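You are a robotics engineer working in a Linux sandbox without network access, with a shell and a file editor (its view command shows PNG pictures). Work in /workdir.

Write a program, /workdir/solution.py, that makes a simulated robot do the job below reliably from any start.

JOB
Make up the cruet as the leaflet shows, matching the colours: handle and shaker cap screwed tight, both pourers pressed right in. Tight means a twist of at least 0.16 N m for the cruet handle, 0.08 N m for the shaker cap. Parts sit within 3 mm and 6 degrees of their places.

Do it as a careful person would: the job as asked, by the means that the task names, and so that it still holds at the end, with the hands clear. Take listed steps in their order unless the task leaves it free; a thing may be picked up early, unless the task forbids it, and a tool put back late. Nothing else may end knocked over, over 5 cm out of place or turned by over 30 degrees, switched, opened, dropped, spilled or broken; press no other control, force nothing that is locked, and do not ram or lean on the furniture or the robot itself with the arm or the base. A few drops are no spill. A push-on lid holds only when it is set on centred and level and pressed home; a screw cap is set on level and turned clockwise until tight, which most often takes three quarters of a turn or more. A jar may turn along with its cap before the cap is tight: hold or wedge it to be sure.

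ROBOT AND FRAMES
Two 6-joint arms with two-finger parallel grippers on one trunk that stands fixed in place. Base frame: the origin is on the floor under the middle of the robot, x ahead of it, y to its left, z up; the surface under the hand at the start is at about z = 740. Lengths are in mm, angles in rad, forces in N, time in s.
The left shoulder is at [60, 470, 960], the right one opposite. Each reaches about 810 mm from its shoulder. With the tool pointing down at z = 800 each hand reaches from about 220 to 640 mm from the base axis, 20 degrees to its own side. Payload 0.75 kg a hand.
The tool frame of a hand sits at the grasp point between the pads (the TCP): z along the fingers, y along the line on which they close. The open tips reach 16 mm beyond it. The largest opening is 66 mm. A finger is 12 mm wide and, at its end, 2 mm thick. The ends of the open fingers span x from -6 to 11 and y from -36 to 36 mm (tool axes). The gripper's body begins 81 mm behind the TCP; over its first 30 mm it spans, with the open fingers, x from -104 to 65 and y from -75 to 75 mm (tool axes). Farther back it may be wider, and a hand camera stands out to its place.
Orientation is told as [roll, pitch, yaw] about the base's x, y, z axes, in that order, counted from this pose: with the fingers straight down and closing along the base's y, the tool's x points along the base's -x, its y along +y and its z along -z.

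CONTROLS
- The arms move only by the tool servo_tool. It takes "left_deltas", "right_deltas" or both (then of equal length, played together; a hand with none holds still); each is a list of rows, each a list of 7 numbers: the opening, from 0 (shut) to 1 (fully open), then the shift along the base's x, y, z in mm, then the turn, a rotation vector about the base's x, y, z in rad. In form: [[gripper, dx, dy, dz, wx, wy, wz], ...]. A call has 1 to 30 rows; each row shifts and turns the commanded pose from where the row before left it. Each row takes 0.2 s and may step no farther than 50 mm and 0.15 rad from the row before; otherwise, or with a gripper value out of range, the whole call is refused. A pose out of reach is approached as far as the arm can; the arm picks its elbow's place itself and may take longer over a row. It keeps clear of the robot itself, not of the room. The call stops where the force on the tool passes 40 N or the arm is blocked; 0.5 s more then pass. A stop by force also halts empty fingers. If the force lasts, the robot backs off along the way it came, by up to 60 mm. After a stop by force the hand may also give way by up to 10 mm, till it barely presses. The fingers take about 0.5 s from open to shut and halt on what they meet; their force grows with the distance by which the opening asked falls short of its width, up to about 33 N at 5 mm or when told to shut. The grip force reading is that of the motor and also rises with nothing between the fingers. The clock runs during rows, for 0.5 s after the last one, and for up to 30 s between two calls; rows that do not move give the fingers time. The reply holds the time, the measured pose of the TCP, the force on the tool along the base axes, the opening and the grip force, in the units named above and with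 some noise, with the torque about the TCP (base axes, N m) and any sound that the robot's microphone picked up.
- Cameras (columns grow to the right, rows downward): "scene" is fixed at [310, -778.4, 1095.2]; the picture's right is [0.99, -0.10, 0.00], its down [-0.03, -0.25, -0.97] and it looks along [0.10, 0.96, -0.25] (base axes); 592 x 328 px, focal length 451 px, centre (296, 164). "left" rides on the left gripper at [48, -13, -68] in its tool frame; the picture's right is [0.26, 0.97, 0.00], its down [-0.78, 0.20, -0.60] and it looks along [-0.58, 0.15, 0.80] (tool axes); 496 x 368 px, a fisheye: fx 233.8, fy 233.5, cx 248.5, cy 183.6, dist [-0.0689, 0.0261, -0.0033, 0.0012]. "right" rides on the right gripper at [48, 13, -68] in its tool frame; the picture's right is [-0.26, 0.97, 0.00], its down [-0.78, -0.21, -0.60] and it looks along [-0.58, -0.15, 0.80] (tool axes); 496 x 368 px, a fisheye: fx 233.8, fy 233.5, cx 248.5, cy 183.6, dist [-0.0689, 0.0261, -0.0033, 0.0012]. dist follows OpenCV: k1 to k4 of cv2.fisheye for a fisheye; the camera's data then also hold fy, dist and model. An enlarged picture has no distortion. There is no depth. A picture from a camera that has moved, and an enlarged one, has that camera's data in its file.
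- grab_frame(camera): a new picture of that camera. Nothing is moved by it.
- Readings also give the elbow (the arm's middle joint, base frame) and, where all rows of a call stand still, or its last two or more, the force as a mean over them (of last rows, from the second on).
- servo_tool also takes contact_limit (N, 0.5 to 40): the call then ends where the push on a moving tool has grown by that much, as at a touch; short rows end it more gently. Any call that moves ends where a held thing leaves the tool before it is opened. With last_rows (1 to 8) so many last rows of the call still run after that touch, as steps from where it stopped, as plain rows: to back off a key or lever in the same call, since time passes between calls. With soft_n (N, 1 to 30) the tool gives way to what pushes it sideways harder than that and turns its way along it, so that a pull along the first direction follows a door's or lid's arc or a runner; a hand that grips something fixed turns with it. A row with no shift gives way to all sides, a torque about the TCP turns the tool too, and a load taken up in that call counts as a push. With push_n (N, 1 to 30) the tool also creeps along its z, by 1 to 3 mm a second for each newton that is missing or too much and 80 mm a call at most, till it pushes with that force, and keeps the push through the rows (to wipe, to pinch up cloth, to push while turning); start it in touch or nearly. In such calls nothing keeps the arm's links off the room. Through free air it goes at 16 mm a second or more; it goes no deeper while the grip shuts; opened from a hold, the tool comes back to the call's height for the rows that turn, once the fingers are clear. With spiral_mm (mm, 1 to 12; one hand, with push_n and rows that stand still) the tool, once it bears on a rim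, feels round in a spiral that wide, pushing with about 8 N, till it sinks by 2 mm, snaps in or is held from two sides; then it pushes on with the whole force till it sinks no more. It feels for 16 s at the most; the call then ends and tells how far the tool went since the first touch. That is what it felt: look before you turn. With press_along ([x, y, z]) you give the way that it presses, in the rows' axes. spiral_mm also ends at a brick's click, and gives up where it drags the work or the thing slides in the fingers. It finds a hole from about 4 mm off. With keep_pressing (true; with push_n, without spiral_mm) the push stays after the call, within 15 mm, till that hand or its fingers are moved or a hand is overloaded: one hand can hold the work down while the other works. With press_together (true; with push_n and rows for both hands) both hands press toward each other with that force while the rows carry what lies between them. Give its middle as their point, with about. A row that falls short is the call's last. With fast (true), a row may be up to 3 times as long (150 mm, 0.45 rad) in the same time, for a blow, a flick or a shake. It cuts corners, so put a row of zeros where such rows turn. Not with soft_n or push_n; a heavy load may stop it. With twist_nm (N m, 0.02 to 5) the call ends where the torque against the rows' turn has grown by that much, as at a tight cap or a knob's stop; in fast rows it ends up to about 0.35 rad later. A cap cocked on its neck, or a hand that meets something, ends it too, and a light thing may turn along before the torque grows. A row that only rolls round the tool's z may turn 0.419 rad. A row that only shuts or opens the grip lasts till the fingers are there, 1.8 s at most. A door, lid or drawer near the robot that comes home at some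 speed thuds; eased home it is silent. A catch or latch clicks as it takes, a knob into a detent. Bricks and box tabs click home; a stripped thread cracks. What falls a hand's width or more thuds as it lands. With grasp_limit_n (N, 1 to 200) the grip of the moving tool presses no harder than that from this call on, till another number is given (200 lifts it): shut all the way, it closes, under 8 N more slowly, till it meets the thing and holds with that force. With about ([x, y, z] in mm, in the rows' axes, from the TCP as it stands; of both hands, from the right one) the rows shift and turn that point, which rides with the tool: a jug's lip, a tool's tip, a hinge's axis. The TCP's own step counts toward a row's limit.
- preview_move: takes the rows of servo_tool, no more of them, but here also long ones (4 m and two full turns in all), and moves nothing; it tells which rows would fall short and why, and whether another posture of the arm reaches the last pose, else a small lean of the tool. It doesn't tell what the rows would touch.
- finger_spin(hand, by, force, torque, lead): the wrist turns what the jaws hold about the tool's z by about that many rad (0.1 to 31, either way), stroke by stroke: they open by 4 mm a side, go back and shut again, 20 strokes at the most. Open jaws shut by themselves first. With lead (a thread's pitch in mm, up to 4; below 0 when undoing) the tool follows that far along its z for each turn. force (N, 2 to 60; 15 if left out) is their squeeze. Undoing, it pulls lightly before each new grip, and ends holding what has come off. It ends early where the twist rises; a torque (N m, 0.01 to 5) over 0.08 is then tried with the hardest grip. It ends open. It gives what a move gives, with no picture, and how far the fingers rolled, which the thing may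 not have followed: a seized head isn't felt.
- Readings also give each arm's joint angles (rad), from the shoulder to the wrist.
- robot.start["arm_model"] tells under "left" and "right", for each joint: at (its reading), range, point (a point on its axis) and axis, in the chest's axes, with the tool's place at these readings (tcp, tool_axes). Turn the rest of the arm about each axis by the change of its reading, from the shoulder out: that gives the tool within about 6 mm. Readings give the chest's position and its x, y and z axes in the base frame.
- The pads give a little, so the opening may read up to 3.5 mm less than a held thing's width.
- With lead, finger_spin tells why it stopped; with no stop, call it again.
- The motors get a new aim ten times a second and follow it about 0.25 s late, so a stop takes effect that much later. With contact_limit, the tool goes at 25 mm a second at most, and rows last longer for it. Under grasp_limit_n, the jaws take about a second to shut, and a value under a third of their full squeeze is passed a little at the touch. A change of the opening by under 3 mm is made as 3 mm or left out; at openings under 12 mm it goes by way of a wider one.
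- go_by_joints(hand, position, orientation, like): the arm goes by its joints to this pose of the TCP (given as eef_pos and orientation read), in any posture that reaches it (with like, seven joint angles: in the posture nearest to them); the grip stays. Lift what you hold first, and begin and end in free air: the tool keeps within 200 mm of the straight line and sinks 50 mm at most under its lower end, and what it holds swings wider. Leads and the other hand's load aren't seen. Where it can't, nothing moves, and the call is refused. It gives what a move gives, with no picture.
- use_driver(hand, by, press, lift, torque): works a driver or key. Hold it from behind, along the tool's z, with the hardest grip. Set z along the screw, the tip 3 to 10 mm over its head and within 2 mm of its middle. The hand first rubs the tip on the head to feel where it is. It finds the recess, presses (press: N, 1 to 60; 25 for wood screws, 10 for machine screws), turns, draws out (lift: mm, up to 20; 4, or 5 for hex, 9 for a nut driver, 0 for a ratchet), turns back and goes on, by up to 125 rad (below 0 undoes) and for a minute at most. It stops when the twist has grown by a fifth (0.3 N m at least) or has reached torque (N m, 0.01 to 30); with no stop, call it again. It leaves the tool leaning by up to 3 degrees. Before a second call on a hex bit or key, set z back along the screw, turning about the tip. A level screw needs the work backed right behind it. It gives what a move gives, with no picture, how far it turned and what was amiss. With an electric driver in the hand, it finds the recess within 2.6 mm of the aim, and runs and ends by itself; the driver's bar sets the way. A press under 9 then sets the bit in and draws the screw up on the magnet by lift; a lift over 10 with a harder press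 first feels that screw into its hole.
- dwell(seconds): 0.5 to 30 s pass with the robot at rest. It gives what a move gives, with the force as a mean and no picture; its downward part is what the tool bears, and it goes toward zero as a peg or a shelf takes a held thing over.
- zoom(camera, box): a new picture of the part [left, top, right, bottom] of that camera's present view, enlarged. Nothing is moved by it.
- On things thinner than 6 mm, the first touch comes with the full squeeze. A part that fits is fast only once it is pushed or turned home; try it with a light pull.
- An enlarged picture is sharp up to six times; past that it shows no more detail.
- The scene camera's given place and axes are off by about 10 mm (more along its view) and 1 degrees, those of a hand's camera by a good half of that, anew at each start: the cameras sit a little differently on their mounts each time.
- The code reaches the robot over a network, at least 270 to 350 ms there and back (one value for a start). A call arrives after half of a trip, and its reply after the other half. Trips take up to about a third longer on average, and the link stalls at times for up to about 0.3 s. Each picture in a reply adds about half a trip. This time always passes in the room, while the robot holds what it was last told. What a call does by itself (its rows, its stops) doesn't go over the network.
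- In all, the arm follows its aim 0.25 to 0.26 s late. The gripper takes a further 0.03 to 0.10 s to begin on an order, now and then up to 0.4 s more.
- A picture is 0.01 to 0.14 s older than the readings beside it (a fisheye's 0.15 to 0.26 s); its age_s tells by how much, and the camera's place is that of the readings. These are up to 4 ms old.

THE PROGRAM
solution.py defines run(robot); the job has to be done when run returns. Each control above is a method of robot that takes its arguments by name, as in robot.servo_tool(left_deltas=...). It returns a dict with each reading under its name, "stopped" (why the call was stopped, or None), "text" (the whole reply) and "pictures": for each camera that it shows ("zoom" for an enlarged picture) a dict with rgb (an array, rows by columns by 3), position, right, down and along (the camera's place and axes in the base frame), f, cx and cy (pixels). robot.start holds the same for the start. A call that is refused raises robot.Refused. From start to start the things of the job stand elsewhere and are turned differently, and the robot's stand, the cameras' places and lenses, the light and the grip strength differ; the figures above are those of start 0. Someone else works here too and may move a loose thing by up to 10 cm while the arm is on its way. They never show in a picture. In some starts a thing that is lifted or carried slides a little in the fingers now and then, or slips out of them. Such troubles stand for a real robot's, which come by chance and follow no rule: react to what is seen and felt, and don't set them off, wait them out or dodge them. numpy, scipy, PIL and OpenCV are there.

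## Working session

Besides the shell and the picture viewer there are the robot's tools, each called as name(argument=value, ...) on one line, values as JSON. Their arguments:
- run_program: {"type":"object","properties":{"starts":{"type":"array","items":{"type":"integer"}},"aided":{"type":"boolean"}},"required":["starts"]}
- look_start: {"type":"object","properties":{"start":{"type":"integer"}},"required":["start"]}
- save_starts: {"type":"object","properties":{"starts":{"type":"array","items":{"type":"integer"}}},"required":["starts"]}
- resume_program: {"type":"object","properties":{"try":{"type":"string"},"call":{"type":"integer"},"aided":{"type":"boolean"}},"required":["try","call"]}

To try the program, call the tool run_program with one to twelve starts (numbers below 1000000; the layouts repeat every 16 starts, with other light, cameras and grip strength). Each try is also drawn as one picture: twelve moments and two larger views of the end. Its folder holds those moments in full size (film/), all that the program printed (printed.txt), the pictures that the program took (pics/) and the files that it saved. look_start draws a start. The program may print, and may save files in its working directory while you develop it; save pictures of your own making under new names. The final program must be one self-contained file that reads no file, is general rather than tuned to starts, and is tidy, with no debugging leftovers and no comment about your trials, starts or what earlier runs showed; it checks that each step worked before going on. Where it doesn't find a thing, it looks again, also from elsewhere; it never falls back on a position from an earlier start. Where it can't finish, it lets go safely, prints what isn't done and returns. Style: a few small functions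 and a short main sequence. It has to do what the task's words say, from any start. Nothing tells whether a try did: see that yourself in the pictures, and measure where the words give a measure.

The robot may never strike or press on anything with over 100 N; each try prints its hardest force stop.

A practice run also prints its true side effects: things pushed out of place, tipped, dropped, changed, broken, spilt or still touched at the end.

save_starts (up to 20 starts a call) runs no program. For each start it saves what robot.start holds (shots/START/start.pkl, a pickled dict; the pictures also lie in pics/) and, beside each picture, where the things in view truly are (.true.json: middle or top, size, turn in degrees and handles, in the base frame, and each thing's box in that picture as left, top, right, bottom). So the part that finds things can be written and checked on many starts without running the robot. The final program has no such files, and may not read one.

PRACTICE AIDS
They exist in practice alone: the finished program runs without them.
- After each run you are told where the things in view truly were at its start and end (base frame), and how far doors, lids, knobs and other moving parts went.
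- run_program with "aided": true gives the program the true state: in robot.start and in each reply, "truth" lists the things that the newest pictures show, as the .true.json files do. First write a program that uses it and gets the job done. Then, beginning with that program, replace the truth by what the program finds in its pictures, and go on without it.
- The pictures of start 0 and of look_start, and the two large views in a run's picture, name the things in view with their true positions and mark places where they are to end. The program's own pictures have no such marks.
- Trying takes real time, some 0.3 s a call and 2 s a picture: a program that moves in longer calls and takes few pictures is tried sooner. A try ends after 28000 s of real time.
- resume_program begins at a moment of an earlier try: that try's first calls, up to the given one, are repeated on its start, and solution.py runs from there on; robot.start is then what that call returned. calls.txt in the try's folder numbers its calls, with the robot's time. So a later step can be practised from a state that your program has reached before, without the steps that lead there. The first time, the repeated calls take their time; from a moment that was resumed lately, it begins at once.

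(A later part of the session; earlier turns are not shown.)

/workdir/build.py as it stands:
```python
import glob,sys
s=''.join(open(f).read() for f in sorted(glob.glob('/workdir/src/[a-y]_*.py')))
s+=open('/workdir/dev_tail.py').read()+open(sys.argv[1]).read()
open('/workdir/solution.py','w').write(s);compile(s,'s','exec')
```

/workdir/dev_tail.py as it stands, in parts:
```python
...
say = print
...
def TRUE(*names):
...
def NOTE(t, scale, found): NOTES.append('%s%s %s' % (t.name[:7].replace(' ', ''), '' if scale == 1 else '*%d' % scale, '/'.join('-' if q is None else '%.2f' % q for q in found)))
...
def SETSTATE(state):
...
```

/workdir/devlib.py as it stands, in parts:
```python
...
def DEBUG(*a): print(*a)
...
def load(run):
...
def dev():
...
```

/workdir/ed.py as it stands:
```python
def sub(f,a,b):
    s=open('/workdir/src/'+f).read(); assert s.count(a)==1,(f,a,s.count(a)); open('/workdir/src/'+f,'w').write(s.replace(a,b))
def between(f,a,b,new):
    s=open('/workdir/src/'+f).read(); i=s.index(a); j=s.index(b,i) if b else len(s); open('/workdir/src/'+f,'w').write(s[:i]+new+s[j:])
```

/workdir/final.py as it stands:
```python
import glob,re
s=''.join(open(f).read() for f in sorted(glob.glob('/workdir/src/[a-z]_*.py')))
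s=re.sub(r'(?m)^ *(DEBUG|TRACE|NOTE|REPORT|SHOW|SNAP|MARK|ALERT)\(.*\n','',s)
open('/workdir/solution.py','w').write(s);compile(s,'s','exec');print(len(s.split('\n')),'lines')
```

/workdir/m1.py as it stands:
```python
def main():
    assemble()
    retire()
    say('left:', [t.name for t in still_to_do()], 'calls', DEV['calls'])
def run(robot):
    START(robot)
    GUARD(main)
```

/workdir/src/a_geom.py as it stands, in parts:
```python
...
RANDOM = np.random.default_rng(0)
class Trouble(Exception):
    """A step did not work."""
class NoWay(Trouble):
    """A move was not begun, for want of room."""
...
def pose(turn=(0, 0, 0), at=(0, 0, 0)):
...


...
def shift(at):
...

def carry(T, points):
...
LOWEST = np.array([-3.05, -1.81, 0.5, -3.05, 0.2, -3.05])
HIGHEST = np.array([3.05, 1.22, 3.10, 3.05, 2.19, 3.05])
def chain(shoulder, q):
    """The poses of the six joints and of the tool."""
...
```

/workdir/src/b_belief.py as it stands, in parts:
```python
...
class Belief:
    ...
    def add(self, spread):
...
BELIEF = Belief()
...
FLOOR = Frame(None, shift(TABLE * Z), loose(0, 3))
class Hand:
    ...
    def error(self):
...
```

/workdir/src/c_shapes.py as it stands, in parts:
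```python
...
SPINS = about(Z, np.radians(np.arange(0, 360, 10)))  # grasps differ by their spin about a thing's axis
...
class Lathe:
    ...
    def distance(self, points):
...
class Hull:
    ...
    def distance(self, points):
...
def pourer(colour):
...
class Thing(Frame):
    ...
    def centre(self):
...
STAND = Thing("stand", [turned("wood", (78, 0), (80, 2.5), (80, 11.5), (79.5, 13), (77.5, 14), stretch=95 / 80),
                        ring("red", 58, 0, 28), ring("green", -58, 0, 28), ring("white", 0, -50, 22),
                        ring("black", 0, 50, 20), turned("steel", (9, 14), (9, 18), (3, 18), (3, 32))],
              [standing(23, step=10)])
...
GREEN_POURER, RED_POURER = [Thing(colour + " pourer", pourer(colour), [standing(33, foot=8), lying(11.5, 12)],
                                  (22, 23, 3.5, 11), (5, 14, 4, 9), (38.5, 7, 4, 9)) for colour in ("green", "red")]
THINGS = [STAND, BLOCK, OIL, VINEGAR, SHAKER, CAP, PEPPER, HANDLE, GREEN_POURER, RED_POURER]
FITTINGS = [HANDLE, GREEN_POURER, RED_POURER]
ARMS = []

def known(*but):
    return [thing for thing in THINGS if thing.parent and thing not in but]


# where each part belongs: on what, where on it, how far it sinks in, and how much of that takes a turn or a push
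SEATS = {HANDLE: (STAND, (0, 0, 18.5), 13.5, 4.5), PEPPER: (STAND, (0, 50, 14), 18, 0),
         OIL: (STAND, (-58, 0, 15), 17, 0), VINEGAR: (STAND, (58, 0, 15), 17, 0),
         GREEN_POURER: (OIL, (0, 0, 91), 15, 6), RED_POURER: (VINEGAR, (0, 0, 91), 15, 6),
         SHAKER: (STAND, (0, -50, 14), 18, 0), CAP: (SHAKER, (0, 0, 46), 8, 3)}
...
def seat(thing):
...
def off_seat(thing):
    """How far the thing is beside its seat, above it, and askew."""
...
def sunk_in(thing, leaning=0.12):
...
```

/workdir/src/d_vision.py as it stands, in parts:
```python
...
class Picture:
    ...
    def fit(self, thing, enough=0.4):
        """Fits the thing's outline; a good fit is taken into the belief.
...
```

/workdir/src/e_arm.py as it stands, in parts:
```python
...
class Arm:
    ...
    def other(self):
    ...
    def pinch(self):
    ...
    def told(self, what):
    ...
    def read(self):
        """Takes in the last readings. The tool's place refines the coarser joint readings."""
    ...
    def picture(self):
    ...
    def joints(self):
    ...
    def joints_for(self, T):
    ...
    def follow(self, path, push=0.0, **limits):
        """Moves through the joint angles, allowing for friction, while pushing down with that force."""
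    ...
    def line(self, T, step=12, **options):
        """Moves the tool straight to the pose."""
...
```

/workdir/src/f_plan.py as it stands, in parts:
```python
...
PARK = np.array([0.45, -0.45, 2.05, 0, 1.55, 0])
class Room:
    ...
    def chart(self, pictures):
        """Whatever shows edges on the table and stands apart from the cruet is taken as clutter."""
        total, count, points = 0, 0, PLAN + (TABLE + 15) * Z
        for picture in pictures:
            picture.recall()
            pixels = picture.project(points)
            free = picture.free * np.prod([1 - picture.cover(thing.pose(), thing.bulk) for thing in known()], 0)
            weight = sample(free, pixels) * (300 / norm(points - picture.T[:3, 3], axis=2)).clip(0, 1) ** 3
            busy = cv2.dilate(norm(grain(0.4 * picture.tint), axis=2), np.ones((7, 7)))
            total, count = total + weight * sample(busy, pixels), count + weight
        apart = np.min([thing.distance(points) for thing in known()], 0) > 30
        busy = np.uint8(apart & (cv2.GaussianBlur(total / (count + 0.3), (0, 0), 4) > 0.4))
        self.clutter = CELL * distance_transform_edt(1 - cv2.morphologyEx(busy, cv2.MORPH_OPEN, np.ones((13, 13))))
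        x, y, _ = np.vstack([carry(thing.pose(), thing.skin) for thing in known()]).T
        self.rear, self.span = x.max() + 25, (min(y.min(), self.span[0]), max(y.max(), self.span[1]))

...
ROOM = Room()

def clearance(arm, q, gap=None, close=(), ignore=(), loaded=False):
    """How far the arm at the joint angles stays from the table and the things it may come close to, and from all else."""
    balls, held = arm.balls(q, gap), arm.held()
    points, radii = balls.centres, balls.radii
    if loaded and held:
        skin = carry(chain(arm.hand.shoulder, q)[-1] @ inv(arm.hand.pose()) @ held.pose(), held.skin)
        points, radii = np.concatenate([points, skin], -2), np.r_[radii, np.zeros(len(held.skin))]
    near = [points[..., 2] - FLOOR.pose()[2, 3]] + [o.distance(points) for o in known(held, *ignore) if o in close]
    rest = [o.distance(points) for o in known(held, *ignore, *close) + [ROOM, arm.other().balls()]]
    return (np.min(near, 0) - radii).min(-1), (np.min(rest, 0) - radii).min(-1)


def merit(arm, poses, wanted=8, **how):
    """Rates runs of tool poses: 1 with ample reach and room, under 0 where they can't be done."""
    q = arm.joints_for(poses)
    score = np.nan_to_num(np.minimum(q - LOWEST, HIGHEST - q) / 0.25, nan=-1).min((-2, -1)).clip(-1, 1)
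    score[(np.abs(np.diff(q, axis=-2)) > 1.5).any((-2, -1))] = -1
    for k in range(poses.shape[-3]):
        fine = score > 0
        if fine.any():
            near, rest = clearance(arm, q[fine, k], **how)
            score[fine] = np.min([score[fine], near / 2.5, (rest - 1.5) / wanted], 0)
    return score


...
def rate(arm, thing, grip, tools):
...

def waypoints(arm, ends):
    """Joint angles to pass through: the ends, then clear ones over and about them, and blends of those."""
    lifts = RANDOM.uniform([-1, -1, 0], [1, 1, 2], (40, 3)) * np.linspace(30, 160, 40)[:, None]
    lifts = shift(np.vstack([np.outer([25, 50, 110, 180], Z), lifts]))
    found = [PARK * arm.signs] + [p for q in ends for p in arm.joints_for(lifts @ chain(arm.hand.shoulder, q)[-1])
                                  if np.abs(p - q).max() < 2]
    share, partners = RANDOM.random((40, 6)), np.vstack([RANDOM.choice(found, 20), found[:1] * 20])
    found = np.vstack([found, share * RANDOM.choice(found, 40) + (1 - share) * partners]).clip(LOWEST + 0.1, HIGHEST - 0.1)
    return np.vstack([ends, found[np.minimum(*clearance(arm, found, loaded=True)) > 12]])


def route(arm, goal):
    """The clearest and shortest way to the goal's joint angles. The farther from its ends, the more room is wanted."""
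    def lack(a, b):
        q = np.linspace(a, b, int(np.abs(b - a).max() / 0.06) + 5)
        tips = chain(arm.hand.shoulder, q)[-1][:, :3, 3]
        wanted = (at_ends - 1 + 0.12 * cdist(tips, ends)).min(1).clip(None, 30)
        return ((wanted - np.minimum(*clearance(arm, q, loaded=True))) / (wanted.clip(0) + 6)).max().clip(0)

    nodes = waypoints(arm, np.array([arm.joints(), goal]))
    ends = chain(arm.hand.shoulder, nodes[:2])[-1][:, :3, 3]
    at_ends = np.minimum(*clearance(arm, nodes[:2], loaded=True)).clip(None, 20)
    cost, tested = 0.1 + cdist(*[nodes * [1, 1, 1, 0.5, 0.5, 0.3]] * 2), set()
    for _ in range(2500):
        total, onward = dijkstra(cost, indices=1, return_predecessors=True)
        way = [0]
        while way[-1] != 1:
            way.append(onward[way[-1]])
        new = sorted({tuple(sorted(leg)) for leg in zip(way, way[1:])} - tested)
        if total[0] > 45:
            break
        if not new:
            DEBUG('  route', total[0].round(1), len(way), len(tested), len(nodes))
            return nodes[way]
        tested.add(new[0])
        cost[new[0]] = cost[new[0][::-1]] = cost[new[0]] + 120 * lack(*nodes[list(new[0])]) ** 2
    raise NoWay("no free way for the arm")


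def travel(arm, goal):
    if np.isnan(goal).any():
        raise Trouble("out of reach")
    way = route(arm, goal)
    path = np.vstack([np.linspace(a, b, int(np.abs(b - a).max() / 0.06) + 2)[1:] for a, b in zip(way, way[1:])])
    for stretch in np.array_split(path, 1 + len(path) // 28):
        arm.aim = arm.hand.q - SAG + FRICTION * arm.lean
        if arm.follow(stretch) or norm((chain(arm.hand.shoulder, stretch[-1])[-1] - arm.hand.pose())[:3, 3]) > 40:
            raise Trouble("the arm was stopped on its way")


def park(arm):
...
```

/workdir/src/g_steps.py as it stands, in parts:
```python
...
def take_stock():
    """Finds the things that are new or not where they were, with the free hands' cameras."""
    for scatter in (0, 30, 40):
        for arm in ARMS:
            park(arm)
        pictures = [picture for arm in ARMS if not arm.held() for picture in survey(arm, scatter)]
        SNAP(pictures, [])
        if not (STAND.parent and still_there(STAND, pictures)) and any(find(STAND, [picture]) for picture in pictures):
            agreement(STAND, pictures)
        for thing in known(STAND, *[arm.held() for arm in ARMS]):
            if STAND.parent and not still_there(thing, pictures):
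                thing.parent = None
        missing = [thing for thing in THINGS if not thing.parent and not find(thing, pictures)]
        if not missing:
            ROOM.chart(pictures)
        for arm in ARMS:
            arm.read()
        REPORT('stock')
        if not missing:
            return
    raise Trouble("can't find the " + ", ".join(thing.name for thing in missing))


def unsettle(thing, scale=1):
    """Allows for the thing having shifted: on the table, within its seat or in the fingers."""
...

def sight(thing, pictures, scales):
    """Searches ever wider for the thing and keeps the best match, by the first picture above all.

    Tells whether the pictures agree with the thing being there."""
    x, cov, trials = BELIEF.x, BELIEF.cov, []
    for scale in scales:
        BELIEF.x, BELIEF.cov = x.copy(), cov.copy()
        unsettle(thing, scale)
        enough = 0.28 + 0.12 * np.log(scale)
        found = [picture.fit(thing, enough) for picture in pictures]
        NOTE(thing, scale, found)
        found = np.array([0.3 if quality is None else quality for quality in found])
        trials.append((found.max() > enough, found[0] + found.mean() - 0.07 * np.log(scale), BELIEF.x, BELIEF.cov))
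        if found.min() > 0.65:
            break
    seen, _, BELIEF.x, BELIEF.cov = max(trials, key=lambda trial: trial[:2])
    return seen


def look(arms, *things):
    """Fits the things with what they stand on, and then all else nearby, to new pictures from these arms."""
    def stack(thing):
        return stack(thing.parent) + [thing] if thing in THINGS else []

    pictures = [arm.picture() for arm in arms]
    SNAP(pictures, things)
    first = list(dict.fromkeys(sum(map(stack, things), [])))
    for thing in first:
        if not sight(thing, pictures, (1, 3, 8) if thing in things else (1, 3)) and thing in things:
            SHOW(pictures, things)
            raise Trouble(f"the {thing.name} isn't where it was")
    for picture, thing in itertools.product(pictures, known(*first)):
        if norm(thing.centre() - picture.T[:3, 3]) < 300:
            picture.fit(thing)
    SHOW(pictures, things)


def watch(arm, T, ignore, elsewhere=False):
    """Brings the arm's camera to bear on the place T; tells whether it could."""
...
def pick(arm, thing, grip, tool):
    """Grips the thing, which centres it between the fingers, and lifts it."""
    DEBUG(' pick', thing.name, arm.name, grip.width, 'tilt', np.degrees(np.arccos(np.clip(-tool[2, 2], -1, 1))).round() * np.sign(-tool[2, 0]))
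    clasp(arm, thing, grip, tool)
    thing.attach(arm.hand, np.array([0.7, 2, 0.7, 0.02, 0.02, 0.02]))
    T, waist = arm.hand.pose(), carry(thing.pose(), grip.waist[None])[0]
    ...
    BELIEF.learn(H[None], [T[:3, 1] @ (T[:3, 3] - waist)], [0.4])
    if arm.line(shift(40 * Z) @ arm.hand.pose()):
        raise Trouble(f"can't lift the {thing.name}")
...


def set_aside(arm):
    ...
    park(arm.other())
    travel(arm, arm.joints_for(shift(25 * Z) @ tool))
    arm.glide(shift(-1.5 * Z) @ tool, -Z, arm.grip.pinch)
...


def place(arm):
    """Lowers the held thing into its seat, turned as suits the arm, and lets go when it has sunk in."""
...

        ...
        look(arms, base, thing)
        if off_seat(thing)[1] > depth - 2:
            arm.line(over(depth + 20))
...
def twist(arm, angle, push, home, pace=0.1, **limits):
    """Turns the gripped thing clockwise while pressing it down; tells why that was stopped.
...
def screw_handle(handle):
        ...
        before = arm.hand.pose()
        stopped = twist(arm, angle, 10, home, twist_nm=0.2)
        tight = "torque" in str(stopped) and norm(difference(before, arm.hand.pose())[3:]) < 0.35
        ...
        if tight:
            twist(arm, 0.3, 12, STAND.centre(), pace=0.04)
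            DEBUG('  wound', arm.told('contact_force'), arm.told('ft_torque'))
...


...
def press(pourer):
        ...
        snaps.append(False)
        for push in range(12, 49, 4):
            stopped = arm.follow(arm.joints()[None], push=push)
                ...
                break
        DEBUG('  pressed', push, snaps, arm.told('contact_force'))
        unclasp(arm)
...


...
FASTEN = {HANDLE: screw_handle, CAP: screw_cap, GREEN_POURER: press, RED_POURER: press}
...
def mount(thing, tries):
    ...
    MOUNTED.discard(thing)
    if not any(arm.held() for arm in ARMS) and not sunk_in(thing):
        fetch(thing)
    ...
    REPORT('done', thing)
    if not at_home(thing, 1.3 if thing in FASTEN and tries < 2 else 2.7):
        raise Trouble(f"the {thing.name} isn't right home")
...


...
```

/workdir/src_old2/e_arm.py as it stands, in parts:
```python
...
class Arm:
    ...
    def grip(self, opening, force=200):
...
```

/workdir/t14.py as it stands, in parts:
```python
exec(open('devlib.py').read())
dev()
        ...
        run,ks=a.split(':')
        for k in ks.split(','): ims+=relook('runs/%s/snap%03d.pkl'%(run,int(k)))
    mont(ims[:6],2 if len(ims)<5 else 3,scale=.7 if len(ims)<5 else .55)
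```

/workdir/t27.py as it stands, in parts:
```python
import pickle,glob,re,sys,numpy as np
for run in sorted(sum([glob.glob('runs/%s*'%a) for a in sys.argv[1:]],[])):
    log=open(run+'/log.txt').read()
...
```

```bash
cd /workdir; cp -r src src_old6; cat > e1.py <<'EOF'
from ed import *
sub('c_shapes.py','(5, 14, 4, 9), (38.5','(3.5, 14, 4, 9), (38.5')
sub('c_shapes.py','''def known(*but):
    return [thing for thing in THINGS if thing.parent and thing not in but]
''','''def known(*but):
    return [thing for thing in THINGS if thing.parent and thing not in but]


def in_hand():
    return [thing for thing in THINGS if isinstance(thing.parent, Hand)]
''')
sub('f_plan.py','''thing.skin) for thing in known()]).T''','''thing.skin) for thing in known(*in_hand())]).T''')
between('f_plan.py','def clearance(','def merit(','''def clearance(arm, q, gap=None, close=(), ignore=(), loaded=False):
    """How far the arm at the joint angles stays from the table and the things it may come close to, and from all else.

    A load is carried low and needs less room: its distances count double."""
    balls, held = arm.balls(q, gap), arm.held()
    points, radii = balls.centres, balls.radii
    if loaded and held:
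        skin = carry(chain(arm.hand.shoulder, q)[-1] @ inv(arm.hand.pose()) @ held.pose(), held.skin)
        points, radii = np.concatenate([points, skin], -2), np.r_[radii, np.zeros(len(held.skin))]
    near = [points[..., 2] - FLOOR.pose()[2, 3]] + [o.distance(points) for o in known(held, *ignore) if o in close]
    rest = [o.distance(points) for o in known(held, *ignore, *close) + [ROOM, arm.other().balls()]]
    return [((np.min(gaps, 0) - radii) * np.where(radii, 1, 2)).min(-1) for gaps in (near, rest)]


''')
between('f_plan.py','def waypoints(','def route(','''def waypoints(arm, ends):
    """Joint angles to pass through: the ends, then clear ones over and about them, and blends of those."""
    lifts = RANDOM.uniform([-1, -1, 0], [1, 1, 2], (40, 3)) * np.linspace(30, 160, 40)[:, None]
    lifts = shift(np.vstack([np.outer([12, 25, 50, 110, 180], Z), lifts, *[lifts * [1, 1, 0.1]] * bool(arm.held())]))
    found = [PARK * arm.signs] + [p for q in ends for p in arm.joints_for(lifts @ chain(arm.hand.shoulder, q)[-1])
                                  if np.abs(p - q).max() < 2]
    share, partners = RANDOM.random((40, 6)), np.vstack([RANDOM.choice(found, 20), found[:1] * 20])
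    found = np.vstack([found, share * RANDOM.choice(found, 40) + (1 - share) * partners]).clip(LOWEST + 0.1, HIGHEST - 0.1)
    return np.vstack([ends, found[np.minimum(*clearance(arm, found, loaded=True)) > 12]])


''')
sub('f_plan.py','''    """The clearest and shortest way to the goal's joint angles. The farther from its ends, the more room is wanted."""
''','''    """The clearest and shortest way to the goal's joint angles; with a load, also the lowest.

    The farther from its ends, the more room is wanted."""
''')
sub('f_plan.py','''    ends = chain(arm.hand.shoulder, nodes[:2])[-1][:, :3, 3]
''','''    places = chain(arm.hand.shoulder, nodes)[-1][:, :3, 3]
    ends, toll = places[:2], 0.01 * (places[:, 2] - places[:2, 2].max()).clip(0) * bool(arm.held())
''')
sub('f_plan.py','''cost, tested = 0.1 + cdist(''','''cost, tested = 0.1 + np.add.outer(toll, toll) + cdist(''')
sub('f_plan.py','''    way = route(arm, goal)
    path = np.vstack([np.linspace(a, b, int(np.abs(b - a).max() / 0.06) + 2)[1:] for a, b in zip(way, way[1:])])
''','''    way, pace = route(arm, goal), 0.025 if arm.held() else 0.06
    path = np.vstack([np.linspace(a, b, int(np.abs(b - a).max() / pace) + 2)[1:] for a, b in zip(way, way[1:])])
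''')
sub('g_steps.py','known(STAND, *[arm.held() for arm in ARMS])','known(STAND, *in_hand())')
sub('g_steps.py','if not any(arm.held() for arm in ARMS) and not sunk_in(thing):','if not in_hand() and not sunk_in(thing):')
between('g_steps.py','def sight(','def look(','''def sight(thing, pictures, scales):
    """Searches ever wider for the thing, which may have swung round in the fingers, and keeps the best match.

    The first picture counts most. Tells whether the pictures agree with the thing being there."""
    x, cov, trials = BELIEF.x, BELIEF.cov, []
    swings = np.outer(np.arange(0.25, 1.3, 0.25), [1, -1]).flat if thing in in_hand() else []
    for scale, swing in [(scale, 0) for scale in scales] + [(3, swing) for swing in swings]:
        if swing and any(seen for seen, *_ in trials[:len(scales)]):
            break
        BELIEF.x, BELIEF.cov = x.copy(), cov.copy()
        BELIEF.x[thing.part][4] += swing
        unsettle(thing, scale)
        enough = 0.28 + 0.12 * np.log(scale)
        found = [picture.fit(thing, enough) for picture in pictures]
        NOTE(thing, scale, found)
        found = np.array([0.3 if quality is None else quality for quality in found])
        trials.append((found.max() > enough, found[0] + found.mean() - 0.07 * np.log(scale), BELIEF.x, BELIEF.cov))
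        if found.min() > 0.65:
            break
    seen, _, BELIEF.x, BELIEF.cov = max(trials, key=lambda trial: trial[:2]) if any(t[0] for t in trials) else trials[0]
    return seen


''')
EOF
python3 e1.py; python3 t14.py 037_start68:536 2>&1 | tail
```

```text
start68/snap536  stand 0.71/0.57 stand*3 0.71/0.57 stand*8 0.70/0.57 oilbot 0.08/0.26 oilbot*3 0.20/0.41 oilbot*8 0.35/0.41 1.4s
  #  stand err [0. 0. 0.] tilt 0.0 0 true 430 40 756 yaw -87
  #  oil bot err [ 12.5  19.4 -12.2] tilt 3.2 23 true 416 83 855 yaw -59
```

View /workdir/v/m.png

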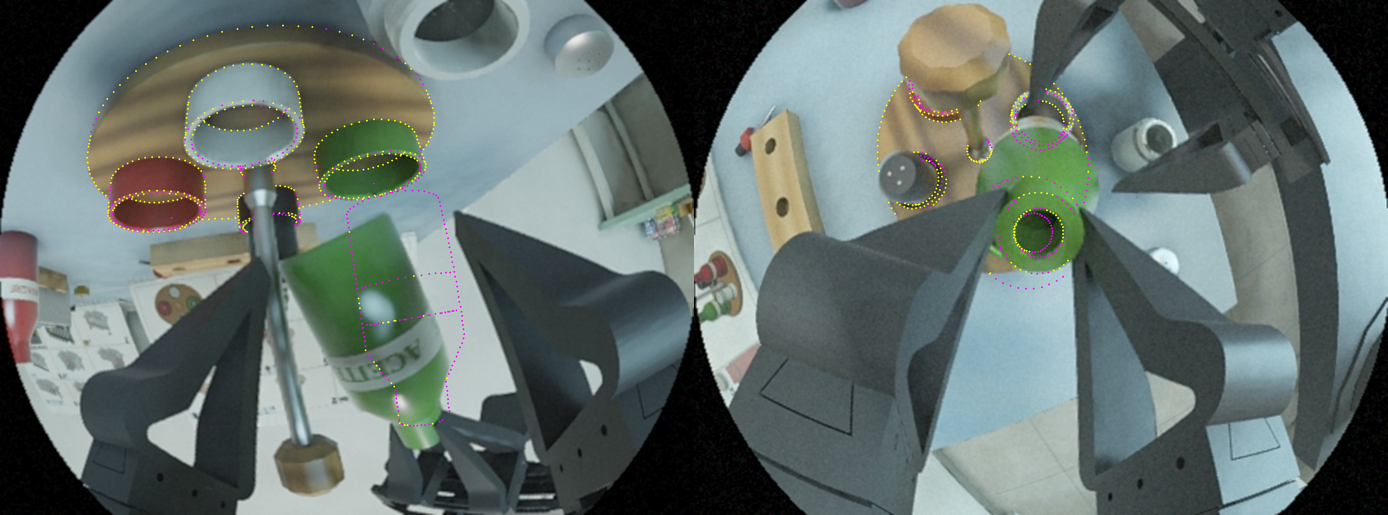

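```bash
cd /workdir; grep -n -B22 -A12 "Trouble" runs/037_start68/log.txt | sed -n 30,140p | cut -c1-170
```

```text
53-  route 0.9 2 1 127
54-  route 0.9 2 1 129
55-  route 0.8 2 1 128
56-  route 1.3 2 1 116
57-  route 0.6 2 1 98
58-  route 0.5 2 1 94
--
233-MARK down pepper pot call 424 t 851.2
234-  look 429 stand 0.72/0.74 pepper 0.63/0.67 pepper*3 0.66/0.66
235-  # released pepper  err [-0.6  0.6 -0.1] tilt 0.2 0 true 481 43 783 yaw 85
236-MARK mounted pepper pot call 429 t 857.4
237-  # done pepper  err [-0.6  0.6 -0.1] tilt 0.2 0 true 481 43 783 yaw 85
238-  off seat pepper pot 0.7 -0.1 0.2
239-MARK done pepper pot call 429 t 857.4
240-  route 2.0 2 1 122
241-  route 2.0 3 5 116
242- fetch oil bottle 3.2
243- pick oil bottle left 25 tilt 0.0
244-  route 1.4 2 1 122
245-  look 435 oilbot 0.62 oilbot*3 0.62 oilbot*8 0.62
246-  look 437 oilbot 0.68
247-  # at oil bot err [0.7 0.7 0.3] tilt 0.3 0 true 488 221 793 yaw -74
248-  gap 23.7 21.8 [-4.2  2.4  2.6]
249-  off centre 0.7
250-  look 447 oilbot 0.71
251-  # lifted oil bot err [0.3 0.7 0.3] tilt 0.7 1 true 487 221 830 yaw -74
252-  spin 1.0
253-  route 0.8 3 3 106
254-  STOP 448 stopped in row 9 (left hand): the held thing left the tool; the commanded pose is now the measured one
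255:Trouble: the oil bottle slipped out of the fingers
256-MARK trouble call 448 t 898.1
257-  route 1.5 2 1 116
258-  route 1.3 2 1 119
259-  route 0.7 2 1 104
260-  route 0.5 2 1 87
261-  route 1.1 2 1 115
262-  route 0.9 2 1 129
263-  route 0.9 2 1 129
264-  route 0.8 2 1 123
265-  route 1.3 2 1 117
266-  route 0.6 2 1 96
267-  route 0.5 2 1 84
--
299-  off centre -0.0
300-  look 496 oilbot 0.76
301-  # lifted oil bot err [-0.1 -0.3 -0.9] tilt 90.0 90 true 562 102 797 yaw -21
302- set aside oil bottle 3.39
303-  route 1.0 3 6 94
304-  look 514 oilbot 0.90
305-  # aside oil bot err [ 0.9  2.1 -1. ] tilt 89.7 90 true 497 197 764 yaw -151
306-  route 1.7 2 1 119
307- fetch oil bottle 2.89
308- pick oil bottle left 25 tilt -30.0
309-  route 1.8 2 1 131
310-  look 519 oilbot 0.66
311-  look 521 oilbot 0.61 oilbot*3 0.59 oilbot*8 0.61
312-  # at oil bot err [ 0.3  0.5 -0.6] tilt 89.9 90 true 497 197 764 yaw -151
313-  gap 23.9 22.2 [-3.1  1.9  2.9]
314-  off centre -0.1
315-  look 530 oilbot 0.56 oilbot*3 0.57 oilbot*8 0.57
316-  # lifted oil bot err [-0.4 -0.6  0.9] tilt 89.7 90 true 494 197 801 yaw -152
317-  spin 1.0
318-  route 2.2 3 54 105
319-  route 2.1 3 15 118
320-  look 536 stand 0.71/0.57 stand*3 0.71/0.56 stand*8 0.71/0.57 oilbot 0.07/0.26 oilbot*3 0.32/0.41 oilbot*8 0.35/0.41
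321:Trouble: the oil bottle isn't where it was
322-MARK trouble call 536 t 1131.8
323-  route 1.6 2 1 104
324-  route 2.1 3 29 116
325-  route 1.3 2 1 122
326-  route 0.7 2 1 93
327-  route 0.5 2 1 94
328-  route 1.1 2 1 114
329-  route 0.9 2 1 130
330-  route 0.9 2 1 128
331-  route 0.8 2 1 130
332-  still stand 0.69
333-  still parts block 0.89
334-  still vinegar bottle 0.64
335-  still salt shaker 0.68
336-  still shaker cap 0.72
337-  still pepper pot 0.69
338-  still handle 0.66
339-  still green pourer 0.64
340-  still red pourer 0.61
341-  # stock parts b err [ 0.8 -2.1  0.2] tilt 0.8 0 true 603 -1 751 yaw -94
342-  # stock oil bot err [12.2 -5.8  9.2] tilt 30.2 10 true 260 372 995 yaw -138
343-  # stock vinegar err [ 0.7 -2.2 -0.2] tilt 0.4 0 true 481 -196 793 yaw -173
344-  # stock salt sh err [-0.7 -0.4  0.1] tilt 0.1 0 true 314 85 767 yaw -75
345-  # stock shaker  err [-1.1  1.2  0.1] tilt 0.6 0 true 333 186 747 yaw 107
346-  # stock pepper  err [-0.6 -0.5 -0.3] tilt 0.4 0 true 481 43 783 yaw 85
347-  # stock handle err [-0.   0.1  0.4] tilt 0.2 0 true 430 40 839 yaw 115
348-  # stock green p err [ 1.4 -0.8 -0.5] tilt 88.5 90 true 613 145 751 yaw -145
349-  # stock red pou err [ 1.1 -2.2 -0. ] tilt 85.7 90 true 622 -95 751 yaw -82
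350-MARK stock call 556 t 1182.5
351- set aside oil bottle 3.7
352-  route 1.1 2 1 131
353-  !! 566 heard: crash
354-  look 568 oilbot 0.07 oilbot*3 0.06 oilbot*8 0.09
355:Trouble: the oil bottle isn't where it was
356-MARK trouble call 568 t 1231.0
357-  route 1.0 2 1 131
358-  route 1.3 2 1 123
359-  route 0.7 2 1 92
360-  route 0.5 2 1 91
361-  route 1.1 2 1 123
362-  route 0.9 2 1 129
363-  route 0.9 2 1 127
364-  route 0.8 2 1 130
365-  route 1.3 2 1 122
366-  route 0.6 2 1 95
```

```bash
cd /workdir; cat > e2.py <<'EOF'
from ed import *
between('g_steps.py','def sight(','def look(','''def sight(thing, pictures, scales):
    """Searches ever wider for the thing, which may have swung round in the fingers, and keeps the best match.

    The first picture counts most. Tells whether the pictures agree with the thing being there."""
    def attempt(scale, swing=0.0):
        BELIEF.x, BELIEF.cov = x.copy(), cov.copy()
        BELIEF.x[thing.part][4] += swing
        unsettle(thing, scale)
        enough = 0.28 + 0.12 * np.log(scale)
        found = [picture.fit(thing, enough) for picture in pictures]
        NOTE(thing, scale, found)
        found = np.array([0.3 if quality is None else quality for quality in found])
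        score = found[0] + found.mean() - 0.07 * np.log(scale) - 0.2 * bool(swing)
        trials.append((found.max() > enough, score, BELIEF.x, BELIEF.cov))
        return found.min() > 0.65

    x, cov, trials = BELIEF.x, BELIEF.cov, []
    any(map(attempt, scales))
    if thing in in_hand() and max(trial[1] for trial in trials) < 0.7:
        any(attempt(3, side * swing) for swing in np.arange(0.25, 1.3, 0.25) for side in (1, -1))
    seen, _, BELIEF.x, BELIEF.cov = max(trials, key=lambda trial: trial[:2])
    return seen


''')
EOF
python3 e2.py; python3 t14.py 037_start68:536 2>&1 | tail; cat > t30.py <<'EOF'
# all looks at held things in a batch: how often does the swing search run, and does it mislead?
exec(open('devlib.py').read())
dev()
SHOW=lambda *a:None
import re
for run in sorted(sum([glob.glob('runs/%s*'%a) for a in sys.argv[1:]],[])):
    log=open(run+'/log.txt').read()
    for m in re.finditer(r'  look (\d+) (.*)',log):
        path=run+'/snap%03d.pkl'%int(m[1])
        state,shots,things,_=pickle.load(open(path,'rb'));SETSTATE(state)
        held=[t for t in in_hand() if THINGS.index(t) in things]
        if not held: continue
        key=held[0].name[:7].replace(' ','')
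        sc=[]
        for a,b in re.findall(key+r'(\*\d)? ([-\d./]+)',m[2]):
            f=np.array([.3 if q=='-' else float(q) for q in b.split('/')]);sc.append(f[0]+f.mean()-.07*np.log(int(a[1:] or 1)))
        if sc and max(sc)<0.8: say(run[5:],m[1],key,round(max(sc),2))
EOF
python3 t30.py 037 032
```

```text
start68/snap536  stand 0.71/0.57 stand*3 0.71/0.57 stand*8 0.70/0.57 oilbot 0.08/0.26 oilbot*3 0.20/0.41 oilbot*8 0.35/0.41 oilbot*3 0.66/0.60 oilbot*3 0.20/0.32 oilbot*3 0.66/0.59 oilbot*3 0.18/0.35 oilbot*3 0.28/0.63 oilbot*3 0.15/0.27 oilbot*3 0.14/0.23 oilbot*3 0.13/0.13 oilbot*3 0.11/0.14 oilbot*3 0.21/0.17 2.8s
  #  stand err [0. 0. 0.] tilt 0.0 0 true 430 40 756 yaw -87
  #  oil bot err [0.1 0.7 2. ] tilt 22.9 23 true 416 83 855 yaw -59
032_start49 513 saltsh 0.79
032_start52 468 greenp 0.79
032_start63 806 greenp 0.79
037_start68 536 oilbot 0.61
```

```bash
cd /workdir; cat > e3.py <<'EOF'
from ed import *
sub('g_steps.py','arm.line(shift(40 * Z) @ arm.hand.pose()):','arm.line(shift((40 if thing in FITTINGS else 24) * Z) @ arm.hand.pose()):')
sub('g_steps.py','arm.joints_for(shift(25 * Z) @ tool))','arm.joints_for(shift(22 * Z) @ tool))')
between('g_steps.py','def place(','        if off_seat(thing)[1] > depth - 2:','''def hover(arm):
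    """Brings the held thing over its seat, turned about its axis as suits the arm; returns that turn."""
    thing = arm.held()
    tools = seat(thing) @ SPINS @ inv(thing.pose()) @ arm.hand.pose()
    scores = rate(arm, thing, arm.grip, tools)
    DEBUG('  spin', scores.max().round(2))
    if scores.max() <= 0:
        raise Trouble(f"the {thing.name} can't be seated as it is held")
    best = np.argmax(scores + 0.2 * sum(np.roll(scores, k) for k in (-2, -1, 1, 2)))
    travel(arm, arm.joints_for(shift((SEATS[thing][2] + 21) * Z) @ tools[best]))
    return SPINS[best]


def place(arm):
    """Lowers the held thing into its seat and lets go when it has sunk in."""
    def over(height):
        return shift(height * Z) @ seat(thing) @ spin @ inv(thing.pose()) @ arm.hand.pose()

    thing, spin = arm.held(), hover(arm)
    base, _, depth, proud = SEATS[thing]
    for attempt in range(5):
        watched = watch(arm.other(), shift(depth * Z) @ seat(thing), [thing, base], elsewhere=attempt > 0)
        arms = [arm.other(), arm] if watched else [arm]
        look(arms, base, thing)
        if off_seat(thing)[1] > depth and off_seat(thing)[2] > 0.2:
            park(arm.other())
            spin = hover(arm)
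            continue
''')
sub('g_steps.py','twist(arm, angle, 10, home, twist_nm=0.2)','twist(arm, angle, 14, home, twist_nm=0.2)')
sub('g_steps.py','twist(arm, 0.3, 12, STAND.centre(), pace=0.04)','twist(arm, 0.25, 14, STAND.centre(), pace=0.04)')
between('g_steps.py','        for push in range(12, 49, 4):','        DEBUG(\'  pressed\'','''        for push in range(12, 41, 4):
            stopped = arm.follow(arm.joints()[None], push=push)
            snaps[-1] |= "snap" in arm.reply["text"]
            DEBUG('   push', push, (arm.pinch() - seat(pourer)[:3, 3]).round(1), arm.told('contact_force'), TRUE(pourer.name))
            slid = (arm.pinch() - seat(pourer)[:3, 3] - arm.grip.waist)[2] < -5
            if stopped or slid or norm(arm.told("contact_force")) > (21 if any(snaps) else 30):
                break
''')
sub('g_steps.py','1.3 if thing in FASTEN and tries < 2 else 2.7','0.45 * SEATS[thing][3] if thing in FASTEN and tries < 2 else 2.7')
EOF
python3 e3.py; cat > t31.py <<'EOF'
# routes with a load: how high and how long?
exec(open('devlib.py').read())
dev()
import re
H=[]
for run in sorted(sum([glob.glob('runs/%s*'%a) for a in sys.argv[1:]],[])):
    log=open(run+'/log.txt').read();out=[]
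    for m in re.finditer(r'  look (\d+) .*\n  # lifted (...)',log):
        state,shots,things,_=pickle.load(open(run+'/snap%03d.pkl'%int(m[1]),'rb'));SETSTATE(state)
        ms=sorted(glob.glob(run+'/mark*.pkl'));ROOM.__dict__.update(pickle.load(open(ms[0],'rb'))[0][2])
        arm=next(a for a in ARMS if a.held());thing=arm.held()
        if thing in FITTINGS and not 'f' in os.environ.get('F',''): continue
        if thing not in FITTINGS: arm.hand.q=arm.joints_for(shift(-16*Z)@arm.hand.pose())-arm.hand.error()
        def travel(arm,goal):
            way=route(arm,goal)
            q=np.vstack([np.linspace(a,b,int(np.abs(b-a).max()/.025)+2)[1:] for a,b in zip(way,way[1:])])
            T=chain(arm.hand.shoulder,q)[-1]@inv(arm.hand.pose())@thing.pose()
            z=carry(T,thing.skin)[...,2].min(1)-FLOOR.pose()[2,3]
            out.append('%s n%d z%d/%d c%d'%(m[2],len(q),z.mean(),z.max(),np.minimum(*clearance(arm,q,loaded=True)).min()));H.append((z.mean(),z.max(),len(q)))
        t0=time.time()
        try: hover(arm)
        except Trouble as e: out.append('%s %s'%(m[2],str(e)[:10]))
        out[-1]+=' %.1fs'%(time.time()-t0)
    say(run[9:],' | '.join(out))
say(np.mean(H,0))
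EOF
python3 t31.py 037
```

```text
start65 pep n146 z44/57 c11 0.6s | oil n57 z43/53 c29 0.2s | vin n43 z37/53 c24 0.1s | sal n82 z81/120 c15 30.9s | sha n180 z81/98 c24 22.1s
start66 pep n58 z41/53 c8 0.1s | oil n76 z41/53 c25 0.2s
start67 pep n122 z30/61 c11 0.9s | oil n48 z41/52 c27 0.2s | vin n54 z37/52 c24 0.1s | sal n95 z83/121 c14 17.4s | sal n84 z148/237 c27 18.9s | sha n200 z58/93 c16 16.8s
start68 pep n99 z42/81 c12 6.0s | oil n53 z42/53 c27 0.2s | oil the oil bo 0.0s | oil n167 z62/82 c28 4.4s
start69 pep n114 z47/96 c11 15.3s | oil n54 z42/53 c23 0.2s | vin n63 z40/53 c26 0.1s | sal no free wa 32.0s | sha n25 z81/98 c24 0.8s
start70 pep no free wa 13.5s | oil n57 z43/53 c25 0.2s | vin n43 z39/52 c26 0.1s | sal n98 z57/64 c13 28.6s | sha n167 z52/91 c17 1.4s
start72 pep n42 z45/54 c16 0.6s | oil n60 z40/53 c28 0.2s | vin n46 z42/52 c30 0.1s | sal n135 z40/53 c14 0.2s | sha n26 z74/88 c23 0.2s
start73 pep n81 z57/67 c13 3.7s | oil n57 z44/53 c33 0.1s | vin n56 z48/53 c28 0.2s | sal n32 z50/62 c29 2.3s | sha n172 z84/94 c24 6.1s
start75 pep n164 z41/63 c8 4.7s | oil n67 z49/53 c29 0.2s | vin n37 z40/53 c30 0.1s | sal n115 z48/61 c15 10.2s | sha n161 z60/97 c24 8.9s
start76 pep n49 z49/55 c10 0.4s | oil n98 z53/59 c29 13.0s | vin n113 z41/53 c24 0.2s | sal the salt s 0.0s | sal n246 z97/236 c9 52.1s | sha n64 z145/227 c14 21.9s
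start78 pep n156 z56/74 c16 8.5s | oil n50 z45/53 c28 0.2s | vin n46 z39/53 c25 0.1s | sal no free wa 31.1s | sha n71 z69/103 c24 4.4s
start79 pep n182 z39/76 c16 8.6s | oil n32 z41/53 c31 0.1s | vin n55 z41/53 c27 0.1s | sal n130 z53/75 c16 31.2s | sha n31 z79/89 c24 0.2s
[55.62605055 77.67643553 89.79245283]
```

```bash
cd /workdir; cat > e4.py <<'EOF'
from ed import *
between('f_plan.py','def route(','def travel(','''def route(arm, goal):
    """The clearest and shortest way to the goal's joint angles; with a load, also the lowest.

    The farther from its ends, the more room is wanted. Waypoints that lead nowhere get ever dearer."""
    def lack(a, b):
        q = np.linspace(a, b, int(np.abs(b - a).max() / 0.06) + 5)
        tips = chain(arm.hand.shoulder, q)[-1][:, :3, 3]
        wanted = (at_ends - 1 + 0.12 * cdist(tips, places[:2])).min(1).clip(None, 30)
        return ((wanted - np.minimum(*clearance(arm, q, loaded=True))) / (wanted.clip(0) + 6)).max().clip(0)

    nodes = waypoints(arm, np.array([arm.joints(), goal]))
    places = chain(arm.hand.shoulder, nodes)[-1][:, :3, 3]
    at_ends = np.minimum(*clearance(arm, nodes[:2], loaded=True)).clip(None, 20)
    toll = 0.05 + 0.01 * (places[:, 2] - places[:2, 2].max()).clip(0) * bool(arm.held())
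    cost, tested = cdist(*[nodes * [1, 1, 1, 0.5, 0.5, 0.3]] * 2), set()
    for _ in range(2500):
        total, onward = dijkstra(cost + np.add.outer(toll, toll), indices=1, return_predecessors=True)
        way = [0]
        while way[-1] != 1:
            way.append(onward[way[-1]])
        new = sorted({tuple(sorted(leg)) for leg in zip(way, way[1:])} - tested)
        if total[0] > 50:
            break
        if not new:
            DEBUG('  route', total[0].round(1), len(way), len(tested), len(nodes))
            return nodes[way]
        tested.add(new[0])
        penalty = 120 * lack(*nodes[list(new[0])]) ** 2
        cost[new[0]] = cost[new[0][::-1]] = cost[new[0]] + penalty
        toll[[k for k in new[0] if k > 1]] += min(penalty / 100, 0.05)
    raise NoWay("no free way for the arm")


''')
EOF
python3 e4.py; python3 t31.py 037; cat runs/037*/log.txt | grep "  route" | awk '{print $4}' | sort -n | tail -20 | tr '\n' ' '
```

```text
start65 pep n146 z44/57 c11 0.6s | oil n57 z43/53 c29 0.2s | vin n43 z37/53 c24 0.1s | sal n82 z81/120 c15 13.2s | sha n180 z81/98 c24 4.4s
start66 pep n58 z41/53 c8 0.1s | oil n76 z41/53 c25 0.2s
start67 pep n122 z30/61 c11 0.9s | oil n48 z41/52 c27 0.2s | vin n54 z37/52 c24 0.1s | sal n80 z119/196 c14 9.2s | sal n84 z148/237 c27 6.9s | sha n209 z80/92 c17 4.0s
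start68 pep n99 z42/81 c12 1.3s | oil n53 z42/53 c27 0.1s | oil the oil bo 0.0s | oil n165 z63/90 c28 2.9s
start69 pep n116 z53/96 c11 5.0s | oil n54 z42/53 c23 0.2s | vin n63 z40/53 c26 0.1s | sal n88 z67/134 c15 8.7s | sha n25 z81/98 c24 0.5s
start70 pep n141 z75/99 c11 4.6s | oil n57 z43/53 c25 0.2s | vin n43 z39/52 c26 0.1s | sal n125 z47/61 c13 4.2s | sha n167 z52/91 c17 0.8s
start72 pep n42 z45/54 c16 0.4s | oil n60 z40/53 c28 0.1s | vin n46 z42/52 c30 0.1s | sal n135 z40/53 c14 0.1s | sha n26 z74/88 c23 0.1s
start73 pep n86 z71/89 c13 0.9s | oil n57 z44/53 c33 0.1s | vin n56 z48/53 c28 0.2s | sal n39 z54/59 c29 1.2s | sha n183 z79/95 c24 2.3s
start75 pep n164 z41/63 c8 2.9s | oil n67 z49/53 c29 0.2s | vin n37 z40/53 c30 0.1s | sal n114 z49/75 c15 3.4s | sha n164 z55/95 c24 1.8s
start76 pep n49 z49/55 c10 0.3s | oil n98 z53/59 c29 3.5s | vin n113 z41/53 c24 0.2s | sal the salt s 0.0s | sal n246 z97/236 c9 32.4s | sha n55 z167/244 c20 7.1s
start78 pep n155 z82/141 c16 3.3s | oil n50 z45/53 c28 0.1s | vin n46 z39/53 c25 0.1s | sal n94 z63/109 c15 6.7s | sha n71 z69/103 c24 1.1s
start79 pep n198 z55/119 c16 9.6s | oil n32 z41/53 c31 0.1s | vin n55 z41/53 c27 0.1s | sal n95 z88/130 c16 9.8s | sha n31 z79/89 c24 0.2s
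[59.26909213 84.86791936 91.05357143]
110 134 137 138 149 151 163 173 199 199 207 210 261 274 300 328 348 384 405 541 
```

```bash
cd /workdir; python3 final.py; python3 -m pyflakes solution.py 2>&1 | head; python3 build.py m1.py
```

```text
1497 lines
python3.13: No module named pyflakes
```

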